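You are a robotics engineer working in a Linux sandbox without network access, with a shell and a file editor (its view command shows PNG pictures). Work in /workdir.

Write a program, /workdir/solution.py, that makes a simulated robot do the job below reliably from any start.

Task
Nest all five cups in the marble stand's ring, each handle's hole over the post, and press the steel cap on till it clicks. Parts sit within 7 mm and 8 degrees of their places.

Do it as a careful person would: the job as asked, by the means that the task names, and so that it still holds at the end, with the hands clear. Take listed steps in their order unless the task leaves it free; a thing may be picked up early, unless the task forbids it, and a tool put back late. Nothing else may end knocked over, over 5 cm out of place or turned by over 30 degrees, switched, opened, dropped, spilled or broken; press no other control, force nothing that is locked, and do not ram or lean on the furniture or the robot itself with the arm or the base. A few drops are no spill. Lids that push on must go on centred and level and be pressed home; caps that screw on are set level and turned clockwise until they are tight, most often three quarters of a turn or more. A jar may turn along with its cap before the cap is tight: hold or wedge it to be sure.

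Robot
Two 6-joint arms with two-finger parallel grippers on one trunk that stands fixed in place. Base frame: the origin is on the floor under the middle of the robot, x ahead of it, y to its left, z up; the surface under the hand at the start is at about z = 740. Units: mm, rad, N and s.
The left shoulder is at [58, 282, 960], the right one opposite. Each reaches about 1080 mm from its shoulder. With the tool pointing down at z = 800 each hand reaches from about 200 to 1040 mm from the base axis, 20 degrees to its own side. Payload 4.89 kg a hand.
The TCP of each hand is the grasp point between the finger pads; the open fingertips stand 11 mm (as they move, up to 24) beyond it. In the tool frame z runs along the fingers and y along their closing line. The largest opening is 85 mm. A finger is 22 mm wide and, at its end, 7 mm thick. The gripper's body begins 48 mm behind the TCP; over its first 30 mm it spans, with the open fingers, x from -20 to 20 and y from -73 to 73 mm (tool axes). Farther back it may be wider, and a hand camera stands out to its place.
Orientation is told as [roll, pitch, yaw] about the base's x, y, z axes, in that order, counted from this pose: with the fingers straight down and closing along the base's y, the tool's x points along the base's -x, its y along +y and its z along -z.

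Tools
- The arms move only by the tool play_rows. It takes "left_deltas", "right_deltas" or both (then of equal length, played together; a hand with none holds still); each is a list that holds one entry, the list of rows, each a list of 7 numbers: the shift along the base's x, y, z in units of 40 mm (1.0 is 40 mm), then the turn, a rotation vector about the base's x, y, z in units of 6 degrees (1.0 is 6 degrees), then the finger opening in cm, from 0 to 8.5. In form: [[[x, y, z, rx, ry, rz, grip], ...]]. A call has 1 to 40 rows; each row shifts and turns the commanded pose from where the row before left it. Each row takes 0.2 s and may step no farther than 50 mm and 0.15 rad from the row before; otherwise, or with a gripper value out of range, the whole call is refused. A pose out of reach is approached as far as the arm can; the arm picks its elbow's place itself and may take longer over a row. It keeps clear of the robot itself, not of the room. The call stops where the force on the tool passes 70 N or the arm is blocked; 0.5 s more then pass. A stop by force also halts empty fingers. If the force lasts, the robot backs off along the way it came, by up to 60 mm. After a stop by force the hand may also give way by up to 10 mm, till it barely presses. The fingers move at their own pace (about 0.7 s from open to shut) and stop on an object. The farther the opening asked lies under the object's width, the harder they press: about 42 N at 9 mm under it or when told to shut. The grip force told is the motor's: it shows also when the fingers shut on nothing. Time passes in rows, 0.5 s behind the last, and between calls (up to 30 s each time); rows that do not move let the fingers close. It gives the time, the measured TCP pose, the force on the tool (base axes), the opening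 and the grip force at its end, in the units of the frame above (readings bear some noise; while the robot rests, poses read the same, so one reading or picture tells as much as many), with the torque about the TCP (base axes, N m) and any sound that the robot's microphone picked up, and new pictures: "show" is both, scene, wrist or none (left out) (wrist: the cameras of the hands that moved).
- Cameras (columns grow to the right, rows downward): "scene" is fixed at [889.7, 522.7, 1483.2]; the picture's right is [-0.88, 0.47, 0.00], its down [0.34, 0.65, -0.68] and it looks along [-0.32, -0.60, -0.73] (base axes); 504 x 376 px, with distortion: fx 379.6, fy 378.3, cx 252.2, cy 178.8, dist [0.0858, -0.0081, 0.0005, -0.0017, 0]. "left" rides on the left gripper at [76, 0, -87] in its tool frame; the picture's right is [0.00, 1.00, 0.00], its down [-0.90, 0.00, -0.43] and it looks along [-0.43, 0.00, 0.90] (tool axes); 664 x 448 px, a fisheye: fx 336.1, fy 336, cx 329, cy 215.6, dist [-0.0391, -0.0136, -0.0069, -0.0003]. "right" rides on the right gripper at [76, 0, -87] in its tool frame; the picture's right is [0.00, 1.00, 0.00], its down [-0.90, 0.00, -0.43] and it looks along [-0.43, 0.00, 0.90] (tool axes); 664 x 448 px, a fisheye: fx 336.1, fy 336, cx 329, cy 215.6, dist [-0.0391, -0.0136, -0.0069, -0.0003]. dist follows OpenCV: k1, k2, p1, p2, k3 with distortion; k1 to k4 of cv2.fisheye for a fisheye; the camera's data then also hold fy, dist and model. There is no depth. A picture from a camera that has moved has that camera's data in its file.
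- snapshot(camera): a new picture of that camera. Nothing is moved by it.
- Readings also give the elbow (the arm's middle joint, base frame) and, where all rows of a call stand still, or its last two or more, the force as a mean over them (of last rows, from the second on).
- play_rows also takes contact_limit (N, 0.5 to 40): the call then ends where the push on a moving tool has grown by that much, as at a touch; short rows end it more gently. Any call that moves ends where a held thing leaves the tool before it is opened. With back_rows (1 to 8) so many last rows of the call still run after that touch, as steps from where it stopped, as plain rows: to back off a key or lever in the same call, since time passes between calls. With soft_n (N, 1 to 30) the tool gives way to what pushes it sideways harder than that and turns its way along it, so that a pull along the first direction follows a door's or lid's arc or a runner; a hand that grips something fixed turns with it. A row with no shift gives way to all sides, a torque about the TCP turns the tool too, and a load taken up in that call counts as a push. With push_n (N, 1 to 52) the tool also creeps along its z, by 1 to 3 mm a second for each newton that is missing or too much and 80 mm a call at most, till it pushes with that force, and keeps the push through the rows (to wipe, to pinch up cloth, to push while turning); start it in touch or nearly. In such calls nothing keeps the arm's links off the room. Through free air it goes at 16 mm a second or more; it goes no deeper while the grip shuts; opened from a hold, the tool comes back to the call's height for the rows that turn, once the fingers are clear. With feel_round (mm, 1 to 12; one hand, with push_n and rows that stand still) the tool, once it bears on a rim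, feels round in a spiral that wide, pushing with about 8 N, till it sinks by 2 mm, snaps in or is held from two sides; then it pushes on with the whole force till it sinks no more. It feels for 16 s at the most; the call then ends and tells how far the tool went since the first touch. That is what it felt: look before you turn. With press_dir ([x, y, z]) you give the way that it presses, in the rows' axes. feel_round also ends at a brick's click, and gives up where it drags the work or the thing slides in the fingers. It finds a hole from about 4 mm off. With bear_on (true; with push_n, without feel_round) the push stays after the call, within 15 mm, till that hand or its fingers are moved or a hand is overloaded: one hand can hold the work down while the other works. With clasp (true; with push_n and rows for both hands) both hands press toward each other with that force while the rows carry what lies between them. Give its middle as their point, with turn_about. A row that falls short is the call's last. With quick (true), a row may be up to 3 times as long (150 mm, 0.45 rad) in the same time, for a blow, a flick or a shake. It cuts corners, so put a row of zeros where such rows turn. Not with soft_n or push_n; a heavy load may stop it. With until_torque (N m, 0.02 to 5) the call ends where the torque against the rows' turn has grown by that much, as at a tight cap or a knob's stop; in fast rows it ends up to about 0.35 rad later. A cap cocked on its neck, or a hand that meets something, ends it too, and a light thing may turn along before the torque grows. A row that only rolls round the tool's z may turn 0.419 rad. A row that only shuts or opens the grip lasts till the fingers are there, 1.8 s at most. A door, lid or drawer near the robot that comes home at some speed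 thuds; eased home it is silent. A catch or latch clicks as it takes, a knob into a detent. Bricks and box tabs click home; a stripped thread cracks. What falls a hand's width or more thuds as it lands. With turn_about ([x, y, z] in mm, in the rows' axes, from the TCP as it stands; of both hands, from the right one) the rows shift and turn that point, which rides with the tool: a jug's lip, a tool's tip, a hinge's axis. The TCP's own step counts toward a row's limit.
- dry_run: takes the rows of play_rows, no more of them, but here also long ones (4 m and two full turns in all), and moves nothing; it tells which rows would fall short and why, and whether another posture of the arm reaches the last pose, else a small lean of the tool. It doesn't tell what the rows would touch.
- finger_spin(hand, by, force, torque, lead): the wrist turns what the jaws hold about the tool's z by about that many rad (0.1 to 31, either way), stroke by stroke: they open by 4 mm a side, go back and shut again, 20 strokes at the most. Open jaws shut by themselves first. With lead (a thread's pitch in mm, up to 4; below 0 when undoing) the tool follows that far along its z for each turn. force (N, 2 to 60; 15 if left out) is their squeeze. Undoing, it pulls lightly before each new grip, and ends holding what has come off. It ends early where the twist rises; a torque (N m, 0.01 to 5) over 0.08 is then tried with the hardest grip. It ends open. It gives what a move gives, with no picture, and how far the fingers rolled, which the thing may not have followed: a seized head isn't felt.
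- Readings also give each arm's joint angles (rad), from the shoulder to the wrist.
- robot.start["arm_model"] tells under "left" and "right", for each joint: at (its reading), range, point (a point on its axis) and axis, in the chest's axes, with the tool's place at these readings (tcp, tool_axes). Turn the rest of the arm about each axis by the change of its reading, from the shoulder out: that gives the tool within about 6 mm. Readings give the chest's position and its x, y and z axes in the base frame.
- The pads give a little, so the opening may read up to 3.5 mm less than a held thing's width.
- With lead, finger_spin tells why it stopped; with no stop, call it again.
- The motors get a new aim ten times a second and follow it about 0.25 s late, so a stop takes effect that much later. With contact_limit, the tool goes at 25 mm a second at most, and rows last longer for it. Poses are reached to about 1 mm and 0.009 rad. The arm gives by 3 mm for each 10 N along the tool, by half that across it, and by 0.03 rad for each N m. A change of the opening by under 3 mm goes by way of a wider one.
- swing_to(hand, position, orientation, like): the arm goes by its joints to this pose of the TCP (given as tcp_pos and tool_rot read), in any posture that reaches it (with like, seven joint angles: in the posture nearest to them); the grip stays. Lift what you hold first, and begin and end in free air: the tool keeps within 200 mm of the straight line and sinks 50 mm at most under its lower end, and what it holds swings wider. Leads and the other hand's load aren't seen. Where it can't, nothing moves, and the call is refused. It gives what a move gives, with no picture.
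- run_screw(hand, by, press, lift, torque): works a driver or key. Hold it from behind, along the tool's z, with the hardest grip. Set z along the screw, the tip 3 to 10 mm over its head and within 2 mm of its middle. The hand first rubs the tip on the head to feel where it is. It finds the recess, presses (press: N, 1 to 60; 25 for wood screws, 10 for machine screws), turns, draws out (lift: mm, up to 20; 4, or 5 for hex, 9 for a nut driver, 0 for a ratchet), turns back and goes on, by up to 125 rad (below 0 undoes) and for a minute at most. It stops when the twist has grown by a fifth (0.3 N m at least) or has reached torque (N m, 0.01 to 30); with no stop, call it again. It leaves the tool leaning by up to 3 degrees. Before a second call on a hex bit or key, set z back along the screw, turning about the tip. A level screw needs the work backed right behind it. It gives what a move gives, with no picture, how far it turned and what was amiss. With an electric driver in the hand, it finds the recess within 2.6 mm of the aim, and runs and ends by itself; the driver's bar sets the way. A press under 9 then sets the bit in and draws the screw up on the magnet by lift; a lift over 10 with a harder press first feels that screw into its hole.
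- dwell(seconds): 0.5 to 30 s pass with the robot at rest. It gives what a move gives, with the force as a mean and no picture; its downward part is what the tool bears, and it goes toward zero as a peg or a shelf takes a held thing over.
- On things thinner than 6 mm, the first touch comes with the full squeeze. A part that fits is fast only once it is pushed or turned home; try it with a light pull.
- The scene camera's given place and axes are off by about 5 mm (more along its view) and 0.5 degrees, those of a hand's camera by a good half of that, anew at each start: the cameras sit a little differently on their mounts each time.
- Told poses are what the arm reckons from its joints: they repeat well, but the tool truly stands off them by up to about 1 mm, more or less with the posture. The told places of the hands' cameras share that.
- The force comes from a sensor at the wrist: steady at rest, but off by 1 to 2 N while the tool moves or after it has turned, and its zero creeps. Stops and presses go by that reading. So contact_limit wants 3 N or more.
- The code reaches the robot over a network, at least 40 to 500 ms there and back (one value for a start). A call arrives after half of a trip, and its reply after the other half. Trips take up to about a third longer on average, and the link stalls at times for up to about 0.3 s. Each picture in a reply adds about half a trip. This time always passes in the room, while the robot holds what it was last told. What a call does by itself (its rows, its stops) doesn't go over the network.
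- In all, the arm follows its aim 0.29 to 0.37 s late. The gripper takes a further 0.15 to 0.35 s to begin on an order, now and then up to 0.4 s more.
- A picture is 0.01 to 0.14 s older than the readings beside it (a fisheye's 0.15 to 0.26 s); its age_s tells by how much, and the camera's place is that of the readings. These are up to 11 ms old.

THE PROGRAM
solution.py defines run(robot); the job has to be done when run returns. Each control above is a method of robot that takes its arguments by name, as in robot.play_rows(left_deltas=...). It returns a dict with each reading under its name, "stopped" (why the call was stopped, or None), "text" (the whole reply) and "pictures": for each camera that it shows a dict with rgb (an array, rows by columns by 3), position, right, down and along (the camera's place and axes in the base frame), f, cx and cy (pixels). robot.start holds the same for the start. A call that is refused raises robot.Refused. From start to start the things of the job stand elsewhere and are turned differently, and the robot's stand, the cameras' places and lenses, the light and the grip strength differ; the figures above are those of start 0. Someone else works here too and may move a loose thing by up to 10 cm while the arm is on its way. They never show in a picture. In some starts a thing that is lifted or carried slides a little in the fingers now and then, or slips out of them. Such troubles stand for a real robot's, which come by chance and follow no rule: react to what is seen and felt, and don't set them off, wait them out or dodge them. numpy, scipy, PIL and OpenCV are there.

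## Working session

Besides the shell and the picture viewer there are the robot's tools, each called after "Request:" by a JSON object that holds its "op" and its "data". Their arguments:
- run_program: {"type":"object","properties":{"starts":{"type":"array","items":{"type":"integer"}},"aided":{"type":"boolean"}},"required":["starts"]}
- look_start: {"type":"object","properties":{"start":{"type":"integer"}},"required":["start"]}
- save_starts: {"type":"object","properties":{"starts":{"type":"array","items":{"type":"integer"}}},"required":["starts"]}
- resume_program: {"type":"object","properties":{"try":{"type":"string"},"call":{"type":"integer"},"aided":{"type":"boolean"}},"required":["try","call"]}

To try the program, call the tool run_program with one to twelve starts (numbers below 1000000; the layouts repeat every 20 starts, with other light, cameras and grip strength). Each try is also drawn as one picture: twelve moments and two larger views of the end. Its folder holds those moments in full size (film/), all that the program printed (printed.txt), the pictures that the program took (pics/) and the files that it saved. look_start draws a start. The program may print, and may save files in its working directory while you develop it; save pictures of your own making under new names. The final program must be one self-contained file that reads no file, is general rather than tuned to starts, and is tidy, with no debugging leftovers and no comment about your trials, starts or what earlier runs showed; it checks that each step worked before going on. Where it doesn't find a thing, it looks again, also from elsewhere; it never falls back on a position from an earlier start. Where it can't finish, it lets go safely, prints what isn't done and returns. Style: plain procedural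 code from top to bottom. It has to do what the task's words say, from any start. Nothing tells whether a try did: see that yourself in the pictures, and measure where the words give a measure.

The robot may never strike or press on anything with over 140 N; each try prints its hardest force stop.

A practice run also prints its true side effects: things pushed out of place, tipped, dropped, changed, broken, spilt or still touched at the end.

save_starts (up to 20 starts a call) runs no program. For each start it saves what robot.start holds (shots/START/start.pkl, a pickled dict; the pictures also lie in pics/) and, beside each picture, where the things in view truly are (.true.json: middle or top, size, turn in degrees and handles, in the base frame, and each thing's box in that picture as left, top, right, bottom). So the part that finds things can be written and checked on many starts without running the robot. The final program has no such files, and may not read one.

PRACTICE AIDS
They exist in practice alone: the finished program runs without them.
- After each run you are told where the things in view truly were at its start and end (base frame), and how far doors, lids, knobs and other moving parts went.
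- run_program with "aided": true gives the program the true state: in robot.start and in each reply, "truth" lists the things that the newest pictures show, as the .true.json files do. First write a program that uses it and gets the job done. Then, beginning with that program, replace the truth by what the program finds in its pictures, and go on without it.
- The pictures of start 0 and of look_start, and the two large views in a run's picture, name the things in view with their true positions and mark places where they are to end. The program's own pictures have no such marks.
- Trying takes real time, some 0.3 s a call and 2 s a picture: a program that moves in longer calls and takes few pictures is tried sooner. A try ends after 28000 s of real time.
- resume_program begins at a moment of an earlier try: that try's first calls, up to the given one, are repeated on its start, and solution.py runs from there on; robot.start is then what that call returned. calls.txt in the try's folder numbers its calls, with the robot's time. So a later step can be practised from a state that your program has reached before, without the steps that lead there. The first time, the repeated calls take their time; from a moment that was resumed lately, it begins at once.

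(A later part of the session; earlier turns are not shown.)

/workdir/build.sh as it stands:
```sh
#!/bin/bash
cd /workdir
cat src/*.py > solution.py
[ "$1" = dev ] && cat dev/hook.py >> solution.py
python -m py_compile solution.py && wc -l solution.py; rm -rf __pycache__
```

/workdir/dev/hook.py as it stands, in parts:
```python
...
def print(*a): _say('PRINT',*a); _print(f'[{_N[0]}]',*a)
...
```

View /workdir/runs/018_start205/film.png

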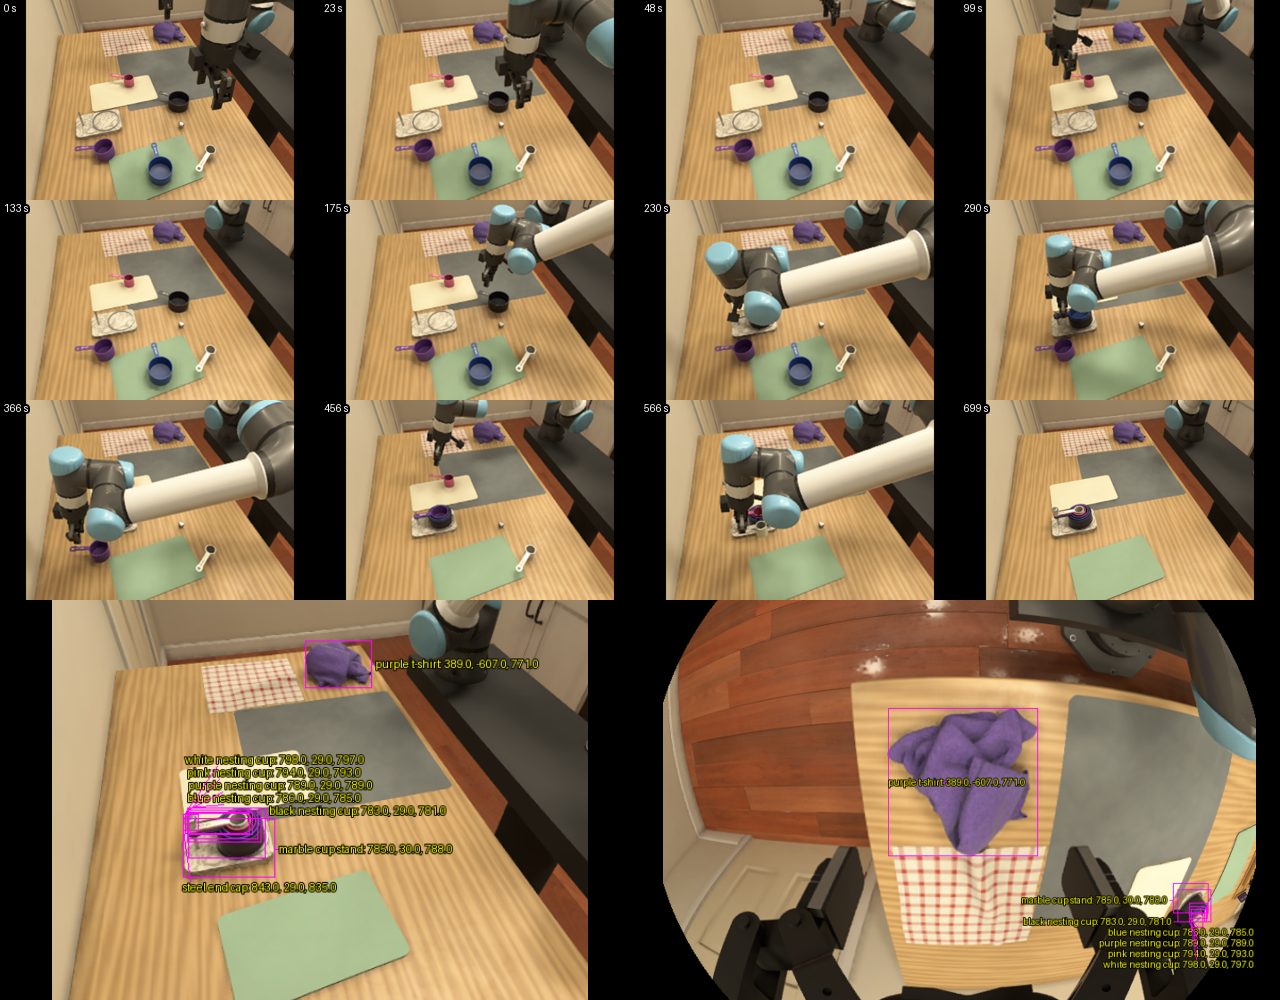

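```bash
cd /workdir; cp solution.py solution_018.py; rm -rf src_v4; cp -r src src_v4; ls runs/018_start207; tail -12 runs/018_start207/calls.txt | cut -c1-220; ls runs/018_start207/pics | tail -8; grep -c . runs/018_start205/calls.txt; grep -i -E "stop|heard" runs/018_start205/calls.txt | cut -c1-160 | head -20
```

```text
calls.txt
film
film.png
pics
printed.txt
solution.py
302 758.5 s play_rows
303 759.6 s play_rows
304 762.7 s play_rows
305 763.5 s play_rows
306 765.6 s play_rows
307 767.1 s play_rows
308 768.1 s play_rows
309 770.0 s play_rows
310 772.9 s play_rows
311 774.1 s play_rows
312 775.6 s play_rows
313 782.9 s play_rows
336_right.json
336_right.png
342_right.json
342_right.png
345_right.json
345_right.png
351_right.json
351_right.png
284
```

```bash
cd /workdir && cat > solution.py <<'EOF'
def run(robot):
    r=robot.start
    hand=min(('left','right'),key=lambda h:r[h+'_gripper_width'])
    def show(tag,r):
        print(tag,r[hand+'_tcp_pos'],r[hand+'_ft_force'],[l[:100] for l in r['text'].splitlines() if 'heard' in l],[(t['centre'],t.get('tilt')) for t in r.get('truth') or [] if 'cap' in t['name']])
    show('start',r)
    for f in (15,30,50,15):
        r=robot.play_rows(**{hand+'_deltas':[[[0]*7]*8]},push_n=f,press_dir=[0,0,-1],show='scene'); show(f,r)
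    r=robot.play_rows(**{hand+'_deltas':[[[0,0,.5,0,0,0,0]]*5]},show='both'); show('up',r)
EOF
```

```text
(no output)
```

Request:
{"op": "resume_program", "data": {"try": "018_start207", "call": 310, "aided": true}}

```text
start 207: the program ran to its end; ended at 784 s after 5 calls; force stops 0; side effects: none; picture: runs/019_start207/film.png
truly, at the start (base frame, mm): marble cup stand middle [857.0, 28.0, 788.0], turned -99.0 degrees; black nesting cup middle [884.0, -175.0, 764.0], turned 9.0 degrees; blue nesting cup middle [667.0, 256.0, 768.0], turned 89.0 degrees; purple nesting cup middle [891.0, 229.0, 763.0], turned -107.0 degrees; pink nesting cup middle [675.0, -313.0, 768.0], turned -127.0 degrees; white nesting cup middle [574.0, 133.0, 768.0], turned -105.0 degrees; steel end cap middle [431.0, -262.0, 752.0], turned -92.0 degrees; stand pillar middle [618.0, 402.0, 789.0], turned -90.0 degrees; green drying mat middle [686.0, 243.0, 742.0], turned -88.0 degrees; wafer roll middle [666.0, 402.0, 783.0], turned -90.0 degrees; stand pillar middle [566.0, 402.0, 789.0], turned -90.0 degrees; wafer roll middle [702.0, 402.0, 783.0], turned -90.0 degrees; wafer roll middle [738.0, 402.0, 783.0], turned -90.0 degrees; wafer roll middle [774.0, 402.0, 783.0], turned -90.0 degrees; topping board middle [701.0, 450.0, 755.0], turned -90.0 degrees; purple ice cream ball middle [646.0, 490.0, 771.0], turned 120.0 degrees
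truly, at the end (base frame, mm): marble cup stand middle [857.0, 28.0, 788.0], turned -99.0 degrees; black nesting cup middle [858.0, 30.0, 781.0], turned -99.0 degrees; blue nesting cup middle [857.0, 28.0, 785.0], turned -99.0 degrees; purple nesting cup middle [857.0, 25.0, 789.0], turned -100.0 degrees; pink nesting cup middle [856.0, 20.0, 793.0], turned -100.0 degrees; white nesting cup middle [856.0, 15.0, 797.0], turned -101.0 degrees; steel end cap middle [847.0, -29.0, 836.0], turned -114.0 degrees; cream drying mat middle [715.0, -271.0, 742.0], turned -75.0 degrees; green drying mat middle [686.0, 243.0, 742.0], turned -88.0 degrees; pink ice cream ball middle [576.0, 490.0, 771.0], turned -20.0 degrees; stand pillar middle [566.0, 402.0, 789.0], turned -90.0 degrees
start [847.9, -27.6, 873.8] [-0.2, 0.4, 1.0] [] [([847.0, -30.0, 836.0], 0)]
15 [847.8, -27.6, 873.7] [-2.8, -0.2, 15.1] [] [([847.0, -30.0, 836.0], 0)]
30 [847.9, -27.8, 873.6] [-5.3, -0.7, 29.6] [] [([847.0, -30.0, 836.0], 0)]
50 [847.8, -27.8, 873.5] [-9.5, -3.5, 51.4] [] [([847.0, -30.0, 836.0], 0)]
15 [848.1, -27.7, 873.7] [-2.0, -2.3, 14.9] [] [([847.0, -29.0, 836.0], 0)]
up [847.9, -27.5, 964.1] [0.1, 0.1, -0.7] [] [([847.0, -29.0, 836.0], 0)]
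```

```bash
cd /workdir && cat > solution.py <<'EOF'
def run(robot):
    r=robot.start
    hand=min(('left','right'),key=lambda h:r[h+'_gripper_width'])
    def show(tag,r):
        print(tag,r[hand+'_tcp_pos'],r[hand+'_ft_force'],r[hand+'_gripper_width'],(r['stopped'] or '')[:90],[l[:100] for l in r['text'].splitlines() if 'heard' in l],[(t['centre'],t.get('tilt')) for t in r.get('truth') or [] if 'cap' in t['name']])
    show('start',r)
    r=robot.play_rows(**{hand+'_deltas':[[[0,0,.0125,0,0,0,0]]*16]},contact_limit=5,show='wrist'); show('pull',r)
    r=robot.play_rows(**{hand+'_deltas':[[[0,0,0,0,0,0,4.5]]*5+[[0,0,.5,0,0,0,4.5]]*4]},show='wrist'); show('up',r)
EOF
```

```text
(no output)
```

Request:
{"op": "resume_program", "data": {"try": "018_start207", "call": 304, "aided": true}}

```text
start 207: the program ran to its end; ended at 770 s after 2 calls; force stops 0; side effects: none; picture: runs/020_start207/film.png
truly, at the start (base frame, mm): marble cup stand middle [857.0, 28.0, 788.0], turned -99.0 degrees; black nesting cup middle [884.0, -175.0, 764.0], turned 9.0 degrees; blue nesting cup middle [667.0, 256.0, 768.0], turned 89.0 degrees; purple nesting cup middle [891.0, 229.0, 763.0], turned -107.0 degrees; pink nesting cup middle [675.0, -313.0, 768.0], turned -127.0 degrees; white nesting cup middle [574.0, 133.0, 768.0], turned -105.0 degrees; steel end cap middle [431.0, -262.0, 752.0], turned -92.0 degrees; stand pillar middle [618.0, 402.0, 789.0], turned -90.0 degrees; green drying mat middle [686.0, 243.0, 742.0], turned -88.0 degrees; wafer roll middle [666.0, 402.0, 783.0], turned -90.0 degrees; stand pillar middle [566.0, 402.0, 789.0], turned -90.0 degrees; wafer roll middle [702.0, 402.0, 783.0], turned -90.0 degrees;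 wafer roll middle [738.0, 402.0, 783.0], turned -90.0 degrees; wafer roll middle [774.0, 402.0, 783.0], turned -90.0 degrees; topping board middle [701.0, 450.0, 755.0], turned -90.0 degrees; purple ice cream ball middle [646.0, 490.0, 771.0], turned 120.0 degrees
truly, at the end (base frame, mm): marble cup stand middle [857.0, 28.0, 788.0], turned -99.0 degrees; black nesting cup middle [858.0, 30.0, 781.0], turned -99.0 degrees; blue nesting cup middle [857.0, 28.0, 785.0], turned -99.0 degrees; purple nesting cup middle [857.0, 25.0, 789.0], turned -100.0 degrees; pink nesting cup middle [856.0, 20.0, 793.0], turned -100.0 degrees; white nesting cup middle [856.0, 15.0, 797.0], turned -101.0 degrees; steel end cap middle [848.0, -29.0, 836.0], turned -114.0 degrees; cream drying mat middle [715.0, -271.0, 742.0], turned -75.0 degrees; green drying mat middle [686.0, 243.0, 742.0], turned -88.0 degrees; pink ice cream ball middle [576.0, 490.0, 771.0], turned -20.0 degrees; stand pillar middle [566.0, 402.0, 789.0], turned -90.0 degrees
start [845.8, -30.7, 857.3] [0.2, 0.1, 2.9] 23.1  [] [([847.0, -30.0, 836.0], 0)]
pull [846.0, -31.1, 863.9] [-0.1, 0.0, -1.6] 23.1  [] [([847.0, -30.0, 842.0], 0)]
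up [845.5, -31.3, 944.1] [-0.6, 0.0, -0.4] 44.9  [] [([848.0, -29.0, 836.0], 0)]
```

```bash
cd /workdir && cat > solution.py <<'EOF'
def run(robot):
    r=robot.start
    hand=min(('left','right'),key=lambda h:r[h+'_gripper_width'])
    def show(tag,r):
        print(tag,r[hand+'_tcp_pos'],r[hand+'_ft_force'],r[hand+'_gripper_width'],(r['stopped'] or '')[:90],[l[:100] for l in r['text'].splitlines() if 'heard' in l],[(t['centre'],t.get('tilt')) for t in r.get('truth') or [] if 'cap' in t['name']])
    def go(rows,**k): return robot.play_rows(**{hand+'_deltas':[rows]},**k)
    print(r['text'][:300],'...',r['text'][-300:]); show('start',r); print(r[hand+'_tool_rot'])
    go([[0,0,.25,0,0,0,0]]*2); r=go([[0,0,0,0,0,0,4.5]]*5)
    dz=856.5-r[hand+'_tcp_pos'][2]
    show('down',go([[0,0,dz/400,0,0,0,4.5]]*10,contact_limit=4))
    show('shut',go([[0]*7]*6))
    show('pull',go([[0,0,.0125,0,0,0,0]]*10,contact_limit=4,show='wrist'))
    show('hold',go([[0]*7]*3,show='wrist'))
    show('up',go([[0,0,0,0,0,0,4.5]]*5+[[0,0,.5,0,0,0,4.5]]*4,show='wrist'))
EOF
```

```text
(no output)
```

Request:
{"op": "resume_program", "data": {"try": "018_start207", "call": 310, "aided": true}}

```text
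start 207: the program ran to its end; ended at 788 s after 7 calls; force stops 0; side effects: none; picture: runs/021_start207/film.png
truly, at the start (base frame, mm): marble cup stand middle [857.0, 28.0, 788.0], turned -99.0 degrees; black nesting cup middle [884.0, -175.0, 764.0], turned 9.0 degrees; blue nesting cup middle [667.0, 256.0, 768.0], turned 89.0 degrees; purple nesting cup middle [891.0, 229.0, 763.0], turned -107.0 degrees; pink nesting cup middle [675.0, -313.0, 768.0], turned -127.0 degrees; white nesting cup middle [574.0, 133.0, 768.0], turned -105.0 degrees; steel end cap middle [431.0, -262.0, 752.0], turned -92.0 degrees; stand pillar middle [618.0, 402.0, 789.0], turned -90.0 degrees; green drying mat middle [686.0, 243.0, 742.0], turned -88.0 degrees; wafer roll middle [666.0, 402.0, 783.0], turned -90.0 degrees; stand pillar middle [566.0, 402.0, 789.0], turned -90.0 degrees; wafer roll middle [702.0, 402.0, 783.0], turned -90.0 degrees; wafer roll middle [738.0, 402.0, 783.0], turned -90.0 degrees; wafer roll middle [774.0, 402.0, 783.0], turned -90.0 degrees; topping board middle [701.0, 450.0, 755.0], turned -90.0 degrees; purple ice cream ball middle [646.0, 490.0, 771.0], turned 120.0 degrees
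truly, at the end (base frame, mm): marble cup stand middle [857.0, 28.0, 788.0], turned -99.0 degrees; black nesting cup middle [858.0, 30.0, 781.0], turned -99.0 degrees; blue nesting cup middle [857.0, 27.0, 785.0], turned -99.0 degrees; purple nesting cup middle [857.0, 25.0, 789.0], turned -101.0 degrees; pink nesting cup middle [856.0, 20.0, 793.0], turned -100.0 degrees; white nesting cup middle [856.0, 15.0, 797.0], turned -101.0 degrees; steel end cap middle [847.0, -30.0, 836.0], turned -114.0 degrees; cream drying mat middle [715.0, -271.0, 742.0], turned -75.0 degrees; green drying mat middle [686.0, 243.0, 742.0], turned -88.0 degrees; pink ice cream ball middle [576.0, 490.0, 771.0], turned -20.0 degrees; stand pillar middle [566.0, 402.0, 789.0], turned -90.0 degrees
time: 772.9
left_tcp_pos: [301.9, 620.8, 1060.1]
left_tool_rot: [-0.002, 0.007, -0.002]
left_ft_force: [0.7, 0.1, -1.5]
left_ft_torque: [-0.04, 0.14, 0.08]
left_gripper_width: 85.1
left_gripper_force: 0.0
left_joint angles: [-1.129, -0.504, 0.0, 2.15, 1.642, 1.576, -1.131]
left_elbow: [-20.8, 231.0, ... about the tool's z of: [0.698, -5.411]
chest position: [0.1, -0.1, 960.1]
chest axes: [[1.0, 0.0, 0.0], [0.0, 1.0, 0.0], [0.0, 0.0, 1.0]]
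stopped in row 11 (right hand): the force on the tool changed by as much as was asked; the commanded pose now lies on the row's line, as far along as the tool got
start [847.9, -27.6, 873.8] [-0.2, 0.4, 1.0] 0.0 stopped in row 11 (right hand): the force on the tool changed by as much as was asked; the [] [([847.0, -30.0, 836.0], 0)]
[0.002, 0.299, -2.096]
down [848.4, -27.4, 857.1] [-0.5, 0.5, 1.0] 45.1  [] [([847.0, -30.0, 836.0], 0)]
shut [848.4, -27.6, 857.2] [0.5, -0.6, 0.9] 23.5  [] [([847.0, -30.0, 836.0], 0)]
pull [848.5, -27.6, 857.2] [-0.9, -0.7, 0.0] 23.5 stopped in row 6 (right hand): the force on the tool changed by as much as was asked; the  [] [([847.0, -30.0, 836.0], 0)]
hold [848.5, -27.6, 857.2] [-0.4, 0.0, -0.1] 23.5  [] [([847.0, -30.0, 836.0], 0)]
up [848.5, -27.8, 937.3] [0.0, -0.1, -0.7] 45.1  [] [([847.0, -30.0, 836.0], 0)]
```

```bash
cd /workdir && ./build.sh && md5sum solution.py solution_018.py
```

```text
1234 solution.py
cbf228541838a7e4697055eebfd35da4  solution.py
cbf228541838a7e4697055eebfd35da4  solution_018.py
```

Request:
{"op": "run_program", "data": {"starts": [220,222,223,226,234,235,237,238]}}

```text
start 220: the program ran to its end; ended at 1044 s after 410 calls; force stops 0; side effects: none; picture: runs/022_start220/film.png
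truly, at the start (base frame, mm): marble cup stand middle [560.0, -30.0, 788.0], turned -157.0 degrees; black nesting cup middle [842.0, -96.0, 763.0], turned -153.0 degrees; blue nesting cup middle [670.0, 186.0, 768.0], turned -99.0 degrees; purple nesting cup middle [810.0, 237.0, 770.0], turned 147.0 degrees; pink nesting cup middle [630.0, -405.0, 763.0], turned -144.0 degrees; white nesting cup middle [555.0, 223.0, 768.0], turned 97.0 degrees; steel end cap middle [694.0, -43.0, 752.0], turned -50.0 degrees; wafer roll middle [666.0, 352.0, 783.0], turned -90.0 degrees; wafer roll middle [702.0, 352.0, 783.0], turned -90.0 degrees; stand pillar middle [618.0, 352.0, 789.0], turned -90.0 degrees; wafer roll middle [738.0, 352.0, 783.0], turned -90.0 degrees; cream drying mat middle [675.0, -285.0, 742.0], turned -91.0 degrees; wafer roll middle [774.0, 352.0, 783.0], turned -90.0 degrees; stand pillar middle [566.0, 352.0, 789.0], turned -90.0 degrees; green drying mat middle [678.0, 183.0, 742.0], turned -93.0 degrees; topping board middle [701.0, 400.0, 755.0], turned -90.0 degrees
truly, at the end (base frame, mm): marble cup stand middle [560.0, -30.0, 788.0], turned -157.0 degrees; black nesting cup middle [563.0, -29.0, 781.0], turned -158.0 degrees; blue nesting cup middle [560.0, -31.0, 785.0], turned -157.0 degrees; purple nesting cup middle [558.0, -33.0, 789.0], turned -157.0 degrees; pink nesting cup middle [554.0, -35.0, 793.0], turned -158.0 degrees; white nesting cup middle [549.0, -36.0, 797.0], turned -159.0 degrees; steel end cap middle [507.0, -53.0, 835.0], turned -115.0 degrees; purple t-shirt middle [389.0, -707.0, 771.0], its own corners (two of the hem, then the upper outer ends) [[333.0, -786.0, 742.0], [312.0, -612.0, 745.0], [380.0,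 -641.0, 741.0], [389.0, -728.0, 741.0]], the middle of its top edge [407.0, -632.0, 746.0], 19% lying open; pink ice cream ball middle [576.0, 440.0, 771.0], turned -20.0 degrees
white: it did not sit right on the stand
pink: it did not sit right on the stand
The five cups are nested and the cap has clicked home.

start 222: the program ran to its end; ended at 723 s after 295 calls; force stops 0; side effects: none; picture: runs/022_start222/film.png
truly, at the start (base frame, mm): marble cup stand middle [730.0, 53.0, 788.0], turned -87.0 degrees; black nesting cup middle [892.0, -134.0, 768.0], turned 6.0 degrees; blue nesting cup middle [904.0, 75.0, 763.0], turned -68.0 degrees; purple nesting cup middle [915.0, 282.0, 763.0], turned -26.0 degrees; pink nesting cup middle [738.0, -120.0, 768.0], turned 112.0 degrees; white nesting cup middle [703.0, 173.0, 754.0], turned 9.0 degrees; steel end cap middle [619.0, 94.0, 752.0], turned 19.0 degrees; cream drying mat middle [754.0, -188.0, 742.0], turned -69.0 degrees; stand pillar middle [616.0, 452.0, 789.0], turned -90.0 degrees; stand pillar middle [668.0, 452.0, 789.0], turned -90.0 degrees; green drying mat middle [733.0, 287.0, 742.0], turned -89.0 degrees; wafer roll middle [716.0, 452.0, 783.0], turned -90.0 degrees
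truly, at the end (base frame, mm): marble cup stand middle [730.0, 53.0, 788.0], turned -87.0 degrees; black nesting cup middle [730.0, 55.0, 781.0], turned -88.0 degrees; blue nesting cup middle [730.0, 52.0, 785.0], turned -87.0 degrees; purple nesting cup middle [730.0, 49.0, 789.0], turned -88.0 degrees; pink nesting cup middle [732.0, 45.0, 793.0], turned -88.0 degrees; white nesting cup middle [731.0, 41.0, 797.0], turned -89.0 degrees; steel end cap middle [733.0, -6.0, 836.0], turned 95.0 degrees; purple t-shirt middle [439.0, -607.0, 771.0], its own corners (two of the hem, then the upper outer ends) [[383.0, -686.0, 742.0], [361.0, -512.0, 745.0], [430.0, -541.0, 741.0], [439.0, -629.0, 741.0]], the middle of its top edge [456.0, -533.0, 746.0], 19% lying open
The five cups are nested and the cap has clicked home.

start 223: the program ran to its end; ended at 659 s after 260 calls; force stops 0; side effects: none; picture: runs/022_start223/film.png
truly, at the start (base frame, mm): marble cup stand middle [633.0, 17.0, 788.0], turned -90.0 degrees; black nesting cup middle [742.0, -277.0, 768.0], turned -117.0 degrees; blue nesting cup middle [782.0, 21.0, 763.0], turned -92.0 degrees; purple nesting cup middle [715.0, 313.0, 768.0], turned 134.0 degrees; pink nesting cup middle [456.0, 94.0, 763.0], turned 156.0 degrees; white nesting cup middle [522.0, 302.0, 750.0], turned 87.0 degrees; steel end cap middle [542.0, -198.0, 757.0], turned 48.0 degrees; stand pillar middle [568.0, 452.0, 789.0], turned -90.0 degrees; stand pillar middle [516.0, 452.0, 789.0], turned -90.0 degrees; green drying mat middle [679.0, 295.0, 742.0], turned -85.0 degrees; wafer roll middle [616.0, 452.0, 783.0], turned -90.0 degrees; wafer roll middle [652.0, 452.0, 783.0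], turned -90.0 degrees; wafer roll middle [688.0, 452.0, 783.0], turned -90.0 degrees; wafer roll middle [724.0, 452.0, 783.0], turned -90.0 degrees; cream drying mat middle [679.0, -192.0, 742.0], turned -95.0 degrees; topping board middle [651.0, 500.0, 755.0], turned -90.0 degrees
truly, at the end (base frame, mm): marble cup stand middle [633.0, 17.0, 788.0], turned -90.0 degrees; black nesting cup middle [634.0, 20.0, 781.0], turned -90.0 degrees; blue nesting cup middle [633.0, 16.0, 785.0], turned -91.0 degrees; purple nesting cup middle [635.0, 13.0, 789.0], turned -93.0 degrees; pink nesting cup middle [634.0, 9.0, 793.0], turned -92.0 degrees; white nesting cup middle [634.0, 5.0, 797.0], turned -91.0 degrees; steel end cap middle [633.0, -41.0, 835.0], turned 59.0 degrees; purple t-shirt middle [339.0, -607.0, 771.0], its own corners (two of the hem, then the upper outer ends) [[283.0, -686.0, 742.0], [261.0, -512.0, 745.0], [330.0, -541.0, 741.0], [339.0, -629.0, 741.0]], the middle of its top edge [356.0, -533.0, 746.0], 19% lying open; pink ice cream ball middle [526.0, 540.0, 771.0], turned -20.0 degrees; stand pillar middle [516.0, 452.0, 789.0], turned -90.0 degrees; stand pillar middle [568.0, 452.0, 789.0], turned -90.0 degrees; purple ice cream ball middle [596.0, 540.0, 771.0], turned 120.0 degrees; checked dishcloth middle [601.0, -600.0, 742.0], its own corners [[464.0, -471.0, 741.0], [462.0, -731.0, 741.0], [739.0, -736.0, 741.0], [735.0, -464.0, 741.0]], 97% lying open
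The five cups are nested and the cap has clicked home.

start 226: the program ran to its end; ended at 726 s after 261 calls; force stops 0; side effects: none; picture: runs/022_start226/film.png
truly, at the start (base frame, mm): marble cup stand middle [443.0, 38.0, 788.0], turned -71.0 degrees; black nesting cup middle [656.0, -232.0, 768.0], turned -174.0 degrees; blue nesting cup middle [584.0, 242.0, 768.0], turned -99.0 degrees; purple nesting cup middle [712.0, 224.0, 768.0], turned 62.0 degrees; pink nesting cup middle [724.0, -58.0, 763.0], turned 40.0 degrees; white nesting cup middle [400.0, 282.0, 749.0], turned 129.0 degrees; steel end cap middle [439.0, -302.0, 752.0], turned 90.0 degrees; cream drying mat middle [643.0, -241.0, 742.0], turned -94.0 degrees; wafer roll middle [688.0, 402.0, 783.0], turned -90.0 degrees; wafer roll middle [652.0, 402.0, 783.0], turned -90.0 degrees; wafer roll middle [724.0, 402.0, 783.0], turned -90.0 degrees; wafer roll middle [616.0, 402.0, 783.0], turned -90.0 degrees; stand pillar middle [568.0, 402.0, 789.0], turned -90.0 degrees; green drying mat middle [592.0, 240.0, 742.0], turned -93.0 degrees; stand pillar middle [516.0, 402.0, 789.0], turned -90.0 degrees; galaxy sign middle [797.0, 435.0, 772.0], turned -90.0 degrees
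truly, at the end (base frame, mm): marble cup stand middle [443.0, 38.0, 788.0], turned -71.0 degrees; black nesting cup middle [443.0, 40.0, 781.0], turned -71.0 degrees; blue nesting cup middle [443.0, 37.0, 785.0], turned -71.0 degrees; purple nesting cup middle [445.0, 35.0, 789.0], turned -70.0 degrees; pink nesting cup middle [447.0, 29.0, 793.0], turned -71.0 degrees; white nesting cup middle [448.0, 26.0, 797.0], turned -71.0 degrees; steel end cap middle [463.0, -17.0, 835.0], turned 130.0 degrees; purple t-shirt middle [339.0, -657.0, 771.0], its own corners (two of the hem, then the upper outer ends) [[283.0, -736.0, 742.0], [262.0, -562.0, 745.0], [330.0, -591.0, 741.0], [339.0, -678.0, 741.0]], the middle of its top edge [357.0, -582.0, 746.0], 19% lying open; pink ice cream ball middle [526.0, 490.0, 771.0], turned -20.0 degrees; stand pillar middle [516.0, 402.0, 789.0], turned -90.0 degrees; purple ice cream ball middle [596.0, 490.0, 771.0], turned 120.0 degrees; checked dishcloth middle [601.0, -650.0, 742.0], its own corners [[464.0, -521.0, 741.0], [463.0, -781.0, 741.0], [740.0, -786.0, 741.0], [735.0, -514.0, 741.0]], 97% lying open; stand pillar middle [568.0, 402.0, 789.0], turned -90.0 degrees
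The five cups are nested and the cap has clicked home.

start 234: the program ran to its end; ended at 667 s after 279 calls; force stops 0; side effects: none; picture: runs/022_start234/film.png
truly, at the start (base frame, mm): marble cup stand middle [652.0, -44.0, 788.0], turned -77.0 degrees; black nesting cup middle [730.0, -349.0, 769.0], turned 103.0 degrees; blue nesting cup middle [582.0, 158.0, 768.0], turned 96.0 degrees; purple nesting cup middle [768.0, 159.0, 768.0], turned -132.0 degrees; pink nesting cup middle [832.0, -78.0, 763.0], turned -50.0 degrees; white nesting cup middle [489.0, -15.0, 763.0], turned -132.0 degrees; steel end cap middle [625.0, -239.0, 757.0], turned 29.0 degrees; wafer roll middle [652.0, 352.0, 783.0], turned -90.0 degrees; wafer roll middle [616.0, 352.0, 783.0], turned -90.0 degrees; stand pillar middle [568.0, 352.0, 789.0], turned -90.0 degrees; wafer roll middle [688.0, 352.0, 783.0], turned -90.0 degrees; wafer roll middle [724.0, 352.0, 783.0], turned -90.0 degrees; stand pillar middle [516.0, 352.0, 789.0], turned -90.0 degrees; green drying mat middle [624.0, 176.0, 742.0], turned -86.0 degrees; cream drying mat middle [599.0, -310.0, 742.0], turned -108.0 degrees; topping board middle [651.0, 400.0, 755.0], turned -90.0 degrees
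truly, at the end (base frame, mm): marble cup stand middle [652.0, -44.0, 788.0], turned -77.0 degrees; black nesting cup middle [652.0, -42.0, 781.0], turned -77.0 degrees; blue nesting cup middle [653.0, -46.0, 785.0], turned -77.0 degrees; purple nesting cup middle [654.0, -48.0, 789.0], turned -78.0 degrees; pink nesting cup middle [655.0, -52.0, 793.0], turned -77.0 degrees; white nesting cup middle [655.0, -56.0, 797.0], turned -77.0 degrees; steel end cap middle [666.0, -101.0, 835.0], turned -37.0 degrees; purple t-shirt middle [339.0, -707.0, 771.0], its own corners (two of the hem, then the upper outer ends) [[283.0, -786.0, 742.0], [261.0, -612.0, 745.0], [330.0, -641.0, 741.0], [339.0, -729.0, 741.0]], the middle of its top edge [356.0, -633.0, 746.0], 19% lying open; pink ice cream ball middle [526.0, 440.0, 771.0], turned -20.0 degrees; stand pillar middle [516.0, 352.0, 789.0], turned -90.0 degrees; checked dishcloth middle [601.0, -700.0, 742.0], its own corners [[464.0, -571.0, 741.0], [462.0, -831.0, 741.0], [739.0, -836.0, 741.0], [735.0, -564.0, 741.0]], 97% lying open
blue: it slipped out of the fingers
The five cups are nested and the cap has clicked home.

start 235: the program ran to its end; ended at 701 s after 295 calls; force stops 0; side effects: none; picture: runs/022_start235/film.png
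truly, at the start (base frame, mm): marble cup stand middle [674.0, -9.0, 788.0], turned 36.0 degrees; black nesting cup middle [799.0, -320.0, 768.0], turned -99.0 degrees; blue nesting cup middle [793.0, 279.0, 768.0], turned -174.0 degrees; purple nesting cup middle [882.0, 116.0, 764.0], turned -56.0 degrees; pink nesting cup middle [577.0, -314.0, 768.0], turned 29.0 degrees; white nesting cup middle [498.0, -10.0, 763.0], turned -172.0 degrees; steel end cap middle [842.0, -67.0, 752.0], turned -89.0 degrees; cream drying mat middle [685.0, -246.0, 742.0], turned -83.0 degrees; pink ice cream ball middle [576.0, 490.0, 771.0], turned -20.0 degrees; stand pillar middle [566.0, 402.0, 789.0], turned -90.0 degrees; purple ice cream ball middle [646.0, 490.0, 771.0], turned 120.0 degrees; stand pillar middle [618.0, 402.0, 789.0], turned -90.0 degrees; cone stand base middle [666.0, 755.0, 749.0], turned -90.0 degrees; wafer roll middle [666.0, 402.0, 783.0], turned -90.0 degrees; blue ice cream ball middle [716.0, 490.0, 771.0], turned -90.0 degrees; wafer roll middle [702.0, 402.0, 783.0], turned -90.0 degrees
truly, at the end (base frame, mm): marble cup stand middle [674.0, -9.0, 788.0], turned 36.0 degrees; black nesting cup middle [672.0, -11.0, 781.0], turned 35.0 degrees; blue nesting cup middle [675.0, -9.0, 785.0], turned 35.0 degrees; purple nesting cup middle [678.0, -7.0, 789.0], turned 37.0 degrees; pink nesting cup middle [681.0, -5.0, 793.0], turned 37.0 degrees; white nesting cup middle [684.0, -3.0, 797.0], turned 37.0 degrees; steel end cap middle [721.0, 25.0, 835.0], turned -64.0 degrees; purple t-shirt middle [389.0, -657.0, 771.0], its own corners (two of the hem, then the upper outer ends) [[333.0, -736.0, 742.0], [311.0, -562.0, 745.0], [380.0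, -591.0, 741.0], [389.0, -679.0, 741.0]], the middle of its top edge [406.0, -583.0, 746.0], 19% lying open; stand pillar middle [566.0, 402.0, 789.0], turned -90.0 degrees
white: it has moved
The five cups are nested and the cap has clicked home.

start 237: the program ran to its end; ended at 813 s after 313 calls; force stops 0; side effects: none; picture: runs/022_start237/film.png
truly, at the start (base frame, mm): marble cup stand middle [511.0, -98.0, 788.0], turned -145.0 degrees; black nesting cup middle [718.0, -272.0, 768.0], turned -145.0 degrees; blue nesting cup middle [773.0, -74.0, 763.0], turned -117.0 degrees; purple nesting cup middle [754.0, 184.0, 767.0], turned -103.0 degrees; pink nesting cup middle [550.0, -358.0, 771.0], turned 91.0 degrees; white nesting cup middle [585.0, 229.0, 768.0], turned 7.0 degrees; steel end cap middle [463.0, -348.0, 751.0], turned 131.0 degrees; green drying mat middle [599.0, 194.0, 742.0], turned -97.0 degrees; wafer roll middle [652.0, 352.0, 783.0], turned -90.0 degrees; wafer roll middle [616.0, 352.0, 783.0], turned -90.0 degrees; wafer roll middle [688.0, 352.0, 783.0], turned -90.0 degrees; stand pillar middle [568.0, 352.0, 789.0], turned -90.0 degrees; wafer roll middle [724.0, 352.0, 783.0], turned -90.0 degrees; stand pillar middle [516.0, 352.0, 789.0], turned -90.0 degrees; cream drying mat middle [629.0, -295.0, 742.0], turned -96.0 degrees; checked dishcloth middle [601.0, -700.0, 742.0], its own corners [[464.0, -571.0, 741.0], [463.0, -831.0, 741.0], [740.0, -836.0, 741.0], [735.0, -564.0, 741.0]], 97% lying open
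truly, at the end (base frame, mm): marble cup stand middle [511.0, -98.0, 788.0], turned -145.0 degrees; black nesting cup middle [514.0, -96.0, 781.0], turned -146.0 degrees; blue nesting cup middle [512.0, -99.0, 785.0], turned -145.0 degrees; purple nesting cup middle [508.0, -101.0, 789.0], turned -145.0 degrees; pink nesting cup middle [504.0, -103.0, 793.0], turned -145.0 degrees; white nesting cup middle [501.0, -105.0, 797.0], turned -145.0 degrees; steel end cap middle [464.0, -131.0, 835.0], turned -130.0 degrees; purple t-shirt middle [339.0, -707.0, 771.0], its own corners (two of the hem, then the upper outer ends) [[283.0, -786.0, 742.0], [262.0, -612.0, 745.0], [330.0, -641.0, 741.0], [339.0, -728.0, 741.0]], the middle of its top edge [357.0, -632.0, 746.0], 19% lying open; pink ice cream ball middle [526.0, 440.0, 771.0], turned -20.0 degrees; stand pillar middle [516.0, 352.0, 789.0], turned -90.0 degrees; checked dishcloth middle [601.0, -700.0, 742.0], its own corners [[464.0, -571.0, 741.0], [463.0, -831.0, 741.0], [740.0, -836.0, 741.0], [735.0, -564.0, 741.0]], 97% lying open
The five cups are nested and the cap has clicked home.

start 238: the program ran to its end; ended at 746 s after 277 calls; force stops 0; side effects: none; picture: runs/022_start238/film.png
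truly, at the start (base frame, mm): marble cup stand middle [596.0, 56.0, 788.0], turned -19.0 degrees; black nesting cup middle [872.0, -206.0, 768.0], turned 119.0 degrees; blue nesting cup middle [861.0, 328.0, 768.0], turned -177.0 degrees; purple nesting cup middle [775.0, 66.0, 763.0], turned -112.0 degrees; pink nesting cup middle [650.0, -221.0, 768.0], turned -69.0 degrees; white nesting cup middle [454.0, 297.0, 763.0], turned 132.0 degrees; steel end cap middle [556.0, -64.0, 752.0], turned -26.0 degrees; stand pillar middle [616.0, 452.0, 789.0], turned -90.0 degrees; stand pillar middle [668.0, 452.0, 789.0], turned -90.0 degrees; cream drying mat middle [773.0, -184.0, 742.0], turned -90.0 degrees; wafer roll middle [716.0, 452.0, 783.0], turned -90.0 degrees; wafer roll middle [752.0, 452.0, 783.0], turned -90.0 degrees; green drying mat middle [816.0, 259.0, 742.0], turned -97.0 degrees; wafer roll middle [788.0, 452.0, 783.0], turned -90.0 degrees; pink ice cream ball middle [626.0, 540.0, 771.0], turned -20.0 degrees; wafer roll middle [824.0, 452.0, 783.0], turned -90.0 degrees
truly, at the end (base frame, mm): marble cup stand middle [508.0, 87.0, 788.0], turned -18.0 degrees; black nesting cup middle [506.0, 88.0, 781.0], turned -17.0 degrees; blue nesting cup middle [509.0, 87.0, 785.0], turned -17.0 degrees; purple nesting cup middle [511.0, 85.0, 789.0], turned -18.0 degrees; pink nesting cup middle [515.0, 84.0, 793.0], turned -17.0 degrees; white nesting cup middle [520.0, 83.0, 797.0], turned -17.0 degrees; steel end cap middle [563.0, 69.0, 835.0], turned 127.0 degrees; purple t-shirt middle [439.0, -607.0, 771.0], its own corners (two of the hem, then the upper outer ends) [[383.0, -686.0, 742.0], [361.0, -512.0, 745.0], [430.0, -541.0, 741.0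], [439.0, -629.0, 741.0]], the middle of its top edge [456.0, -533.0, 746.0], 19% lying open; pink ice cream ball middle [626.0, 540.0, 771.0], turned -20.0 degrees; stand pillar middle [616.0, 452.0, 789.0], turned -90.0 degrees
The five cups are nested and the cap has clicked home.
```

View /workdir/runs/022_start220/film.png

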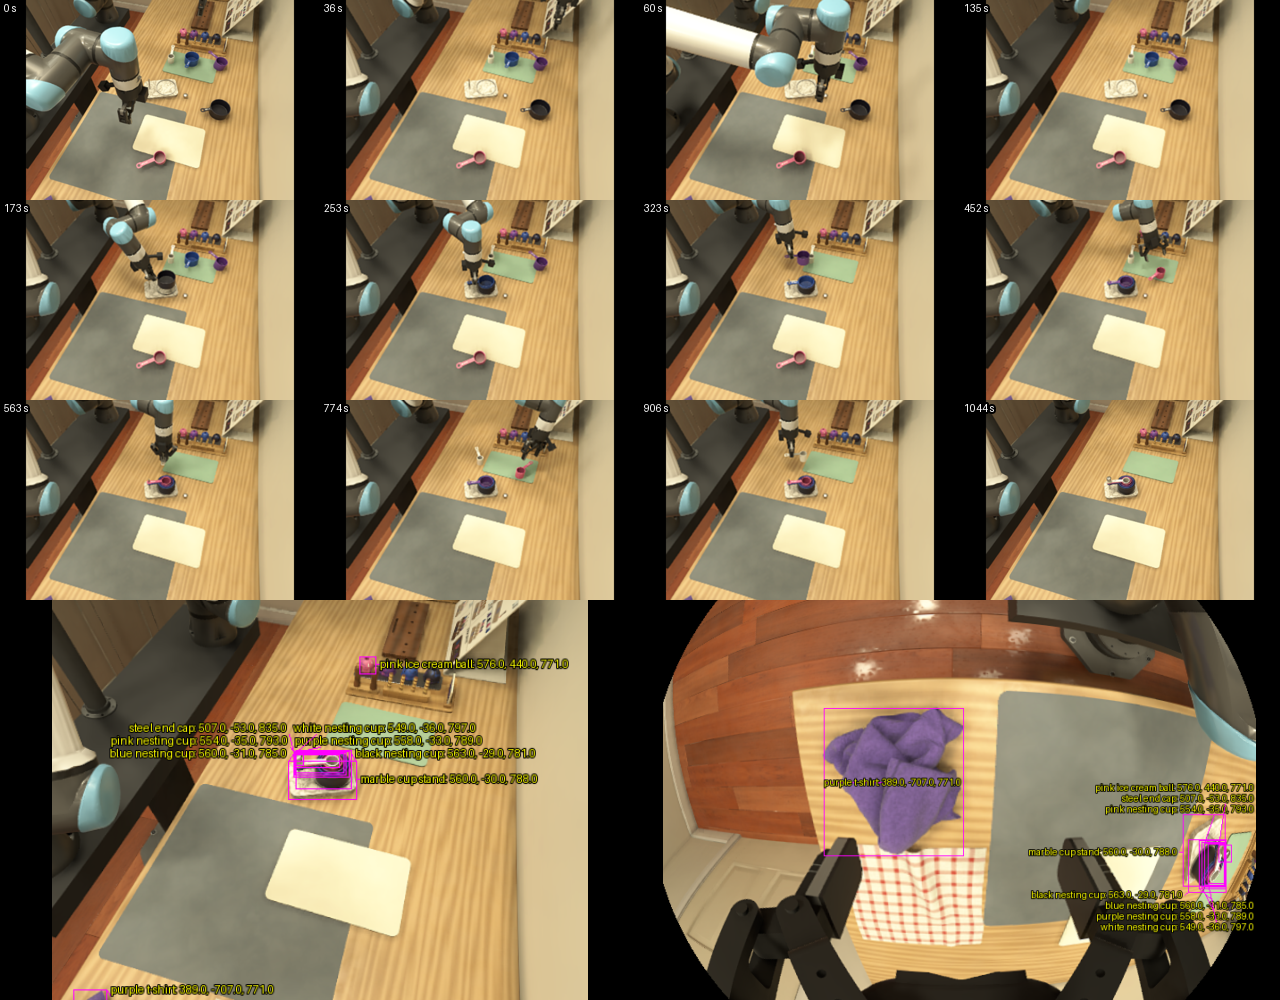

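View /workdir/runs/022_start238/film.png

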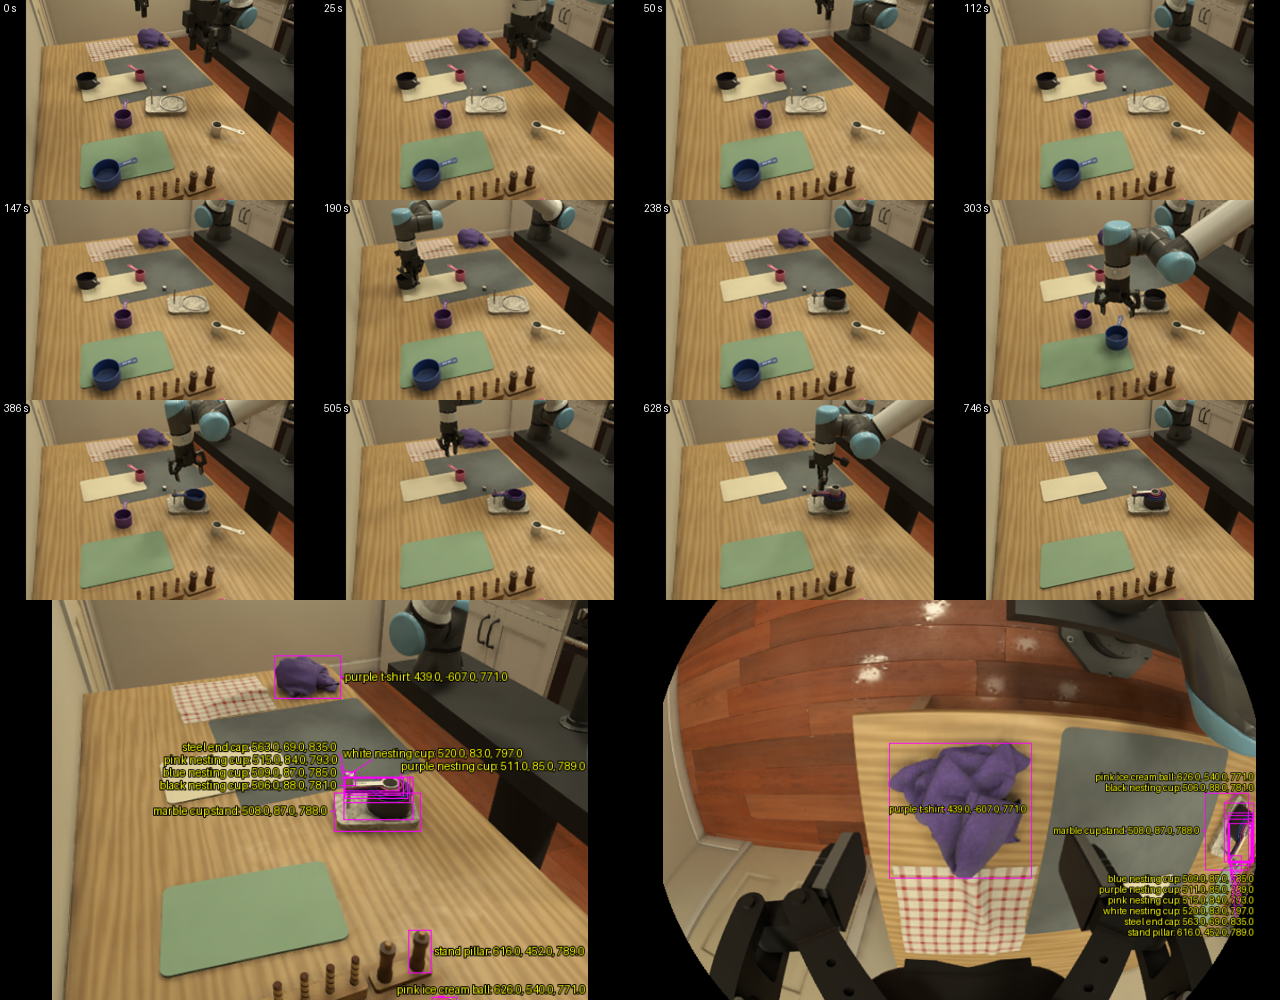

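```bash
cd /workdir; md5sum solution.py solution_018.py; ls runs/022_start220/pics/*.png | wc -l; ls runs/022_start220/pics | grep png | tr '\n' ' '; cat runs/022_start220/pics/$(ls runs/022_start220/pics | grep json | tail -1) | head -c 700
```

```text
cbf228541838a7e4697055eebfd35da4  solution.py
cbf228541838a7e4697055eebfd35da4  solution_018.py
107
000_left.png 000_right.png 000_scene.png 010_left.png 013_left.png 017_left.png 021_left.png 029_right.png 032_right.png 036_right.png 040_right.png 044_right.png 049_right.png 053_right.png 057_right.png 064_left.png 066_left.png 073_left.png 076_left.png 079_left.png 083_left.png 089_left.png 093_left.png 096_left.png 100_left.png 103_left.png 106_left.png 113_left.png 115_left.png 118_left.png 123_left.png 128_left.png 132_left.png 135_left.png 139_left.png 142_left.png 144_left.png 153_left.png 155_left.png 158_left.png 162_left.png 168_left.png 171_left.png 177_right.png 181_right.png 186_right.png 188_right.png 200_right.png 206_left.png 209_left.png 211_left.png 218_left.png 220_left.png 224_left.png 228_left.png 234_left.png 237_left.png 240_left.png 243_left.png 248_left.png 250_left.png 258_left.png 260_left.png 264_left.png 270_left.png 276_left.png 279_left.png 282_left.png 284_left.png 299_left.png 302_left.png 305_left.png 308_left.png 311_left.png 314_left.png 327_left.png 331_left.png 334_left.png 337_left.png 340_left.png 343_left.png 347_left.png 349_left.png 356_left.png 358_left.png 365_left.png 371_left.png 376_left.png 379_left.png 382_left.png 385_left.png 390_left.png 392_left.png 399_left.png 402_left.png 405_left.png 411_left.png 416_left.png 419_left.png 422_left.png 428_right.png 431_right.png 435_right.png 437_right.png 443_right.png 447_right.png 452_right.png {"position": [536.3, 20.1, 942.0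], "right": [0.9251, -0.3796, 0.0095], "down": [-0.3443, -0.8279, 0.4429], "along": [-0.1602, -0.413, -0.8965], "f": 336.1, "cx": 329.0, "cy": 215.6, "fy": 336.0, "dist": [-0.0391, -0.0136, -0.0069, -0.0003], "model": "fisheye", "age_s": 0.214}
```

```bash
cd /workdir && python - <<'EOF'
import cv2,numpy as np
ims=[]
for n in (240,243,248,250,276,279,282,284,305,308,311,314,343,347,349,390):
    im=cv2.imread(f'runs/022_start220/pics/{n}_left.png')[90:350,170:490]; im=cv2.resize(im,None,fx=1.15,fy=1.15,interpolation=cv2.INTER_CUBIC)
    cv2.putText(im,str(n),(5,20),0,.7,(0,0,255),2); ims.append(im)
cv2.imwrite('pics/t63.png',np.vstack([np.hstack(ims[i:i+4]) for i in range(0,16,4)]))
EOF
```

```text
(no output)
```

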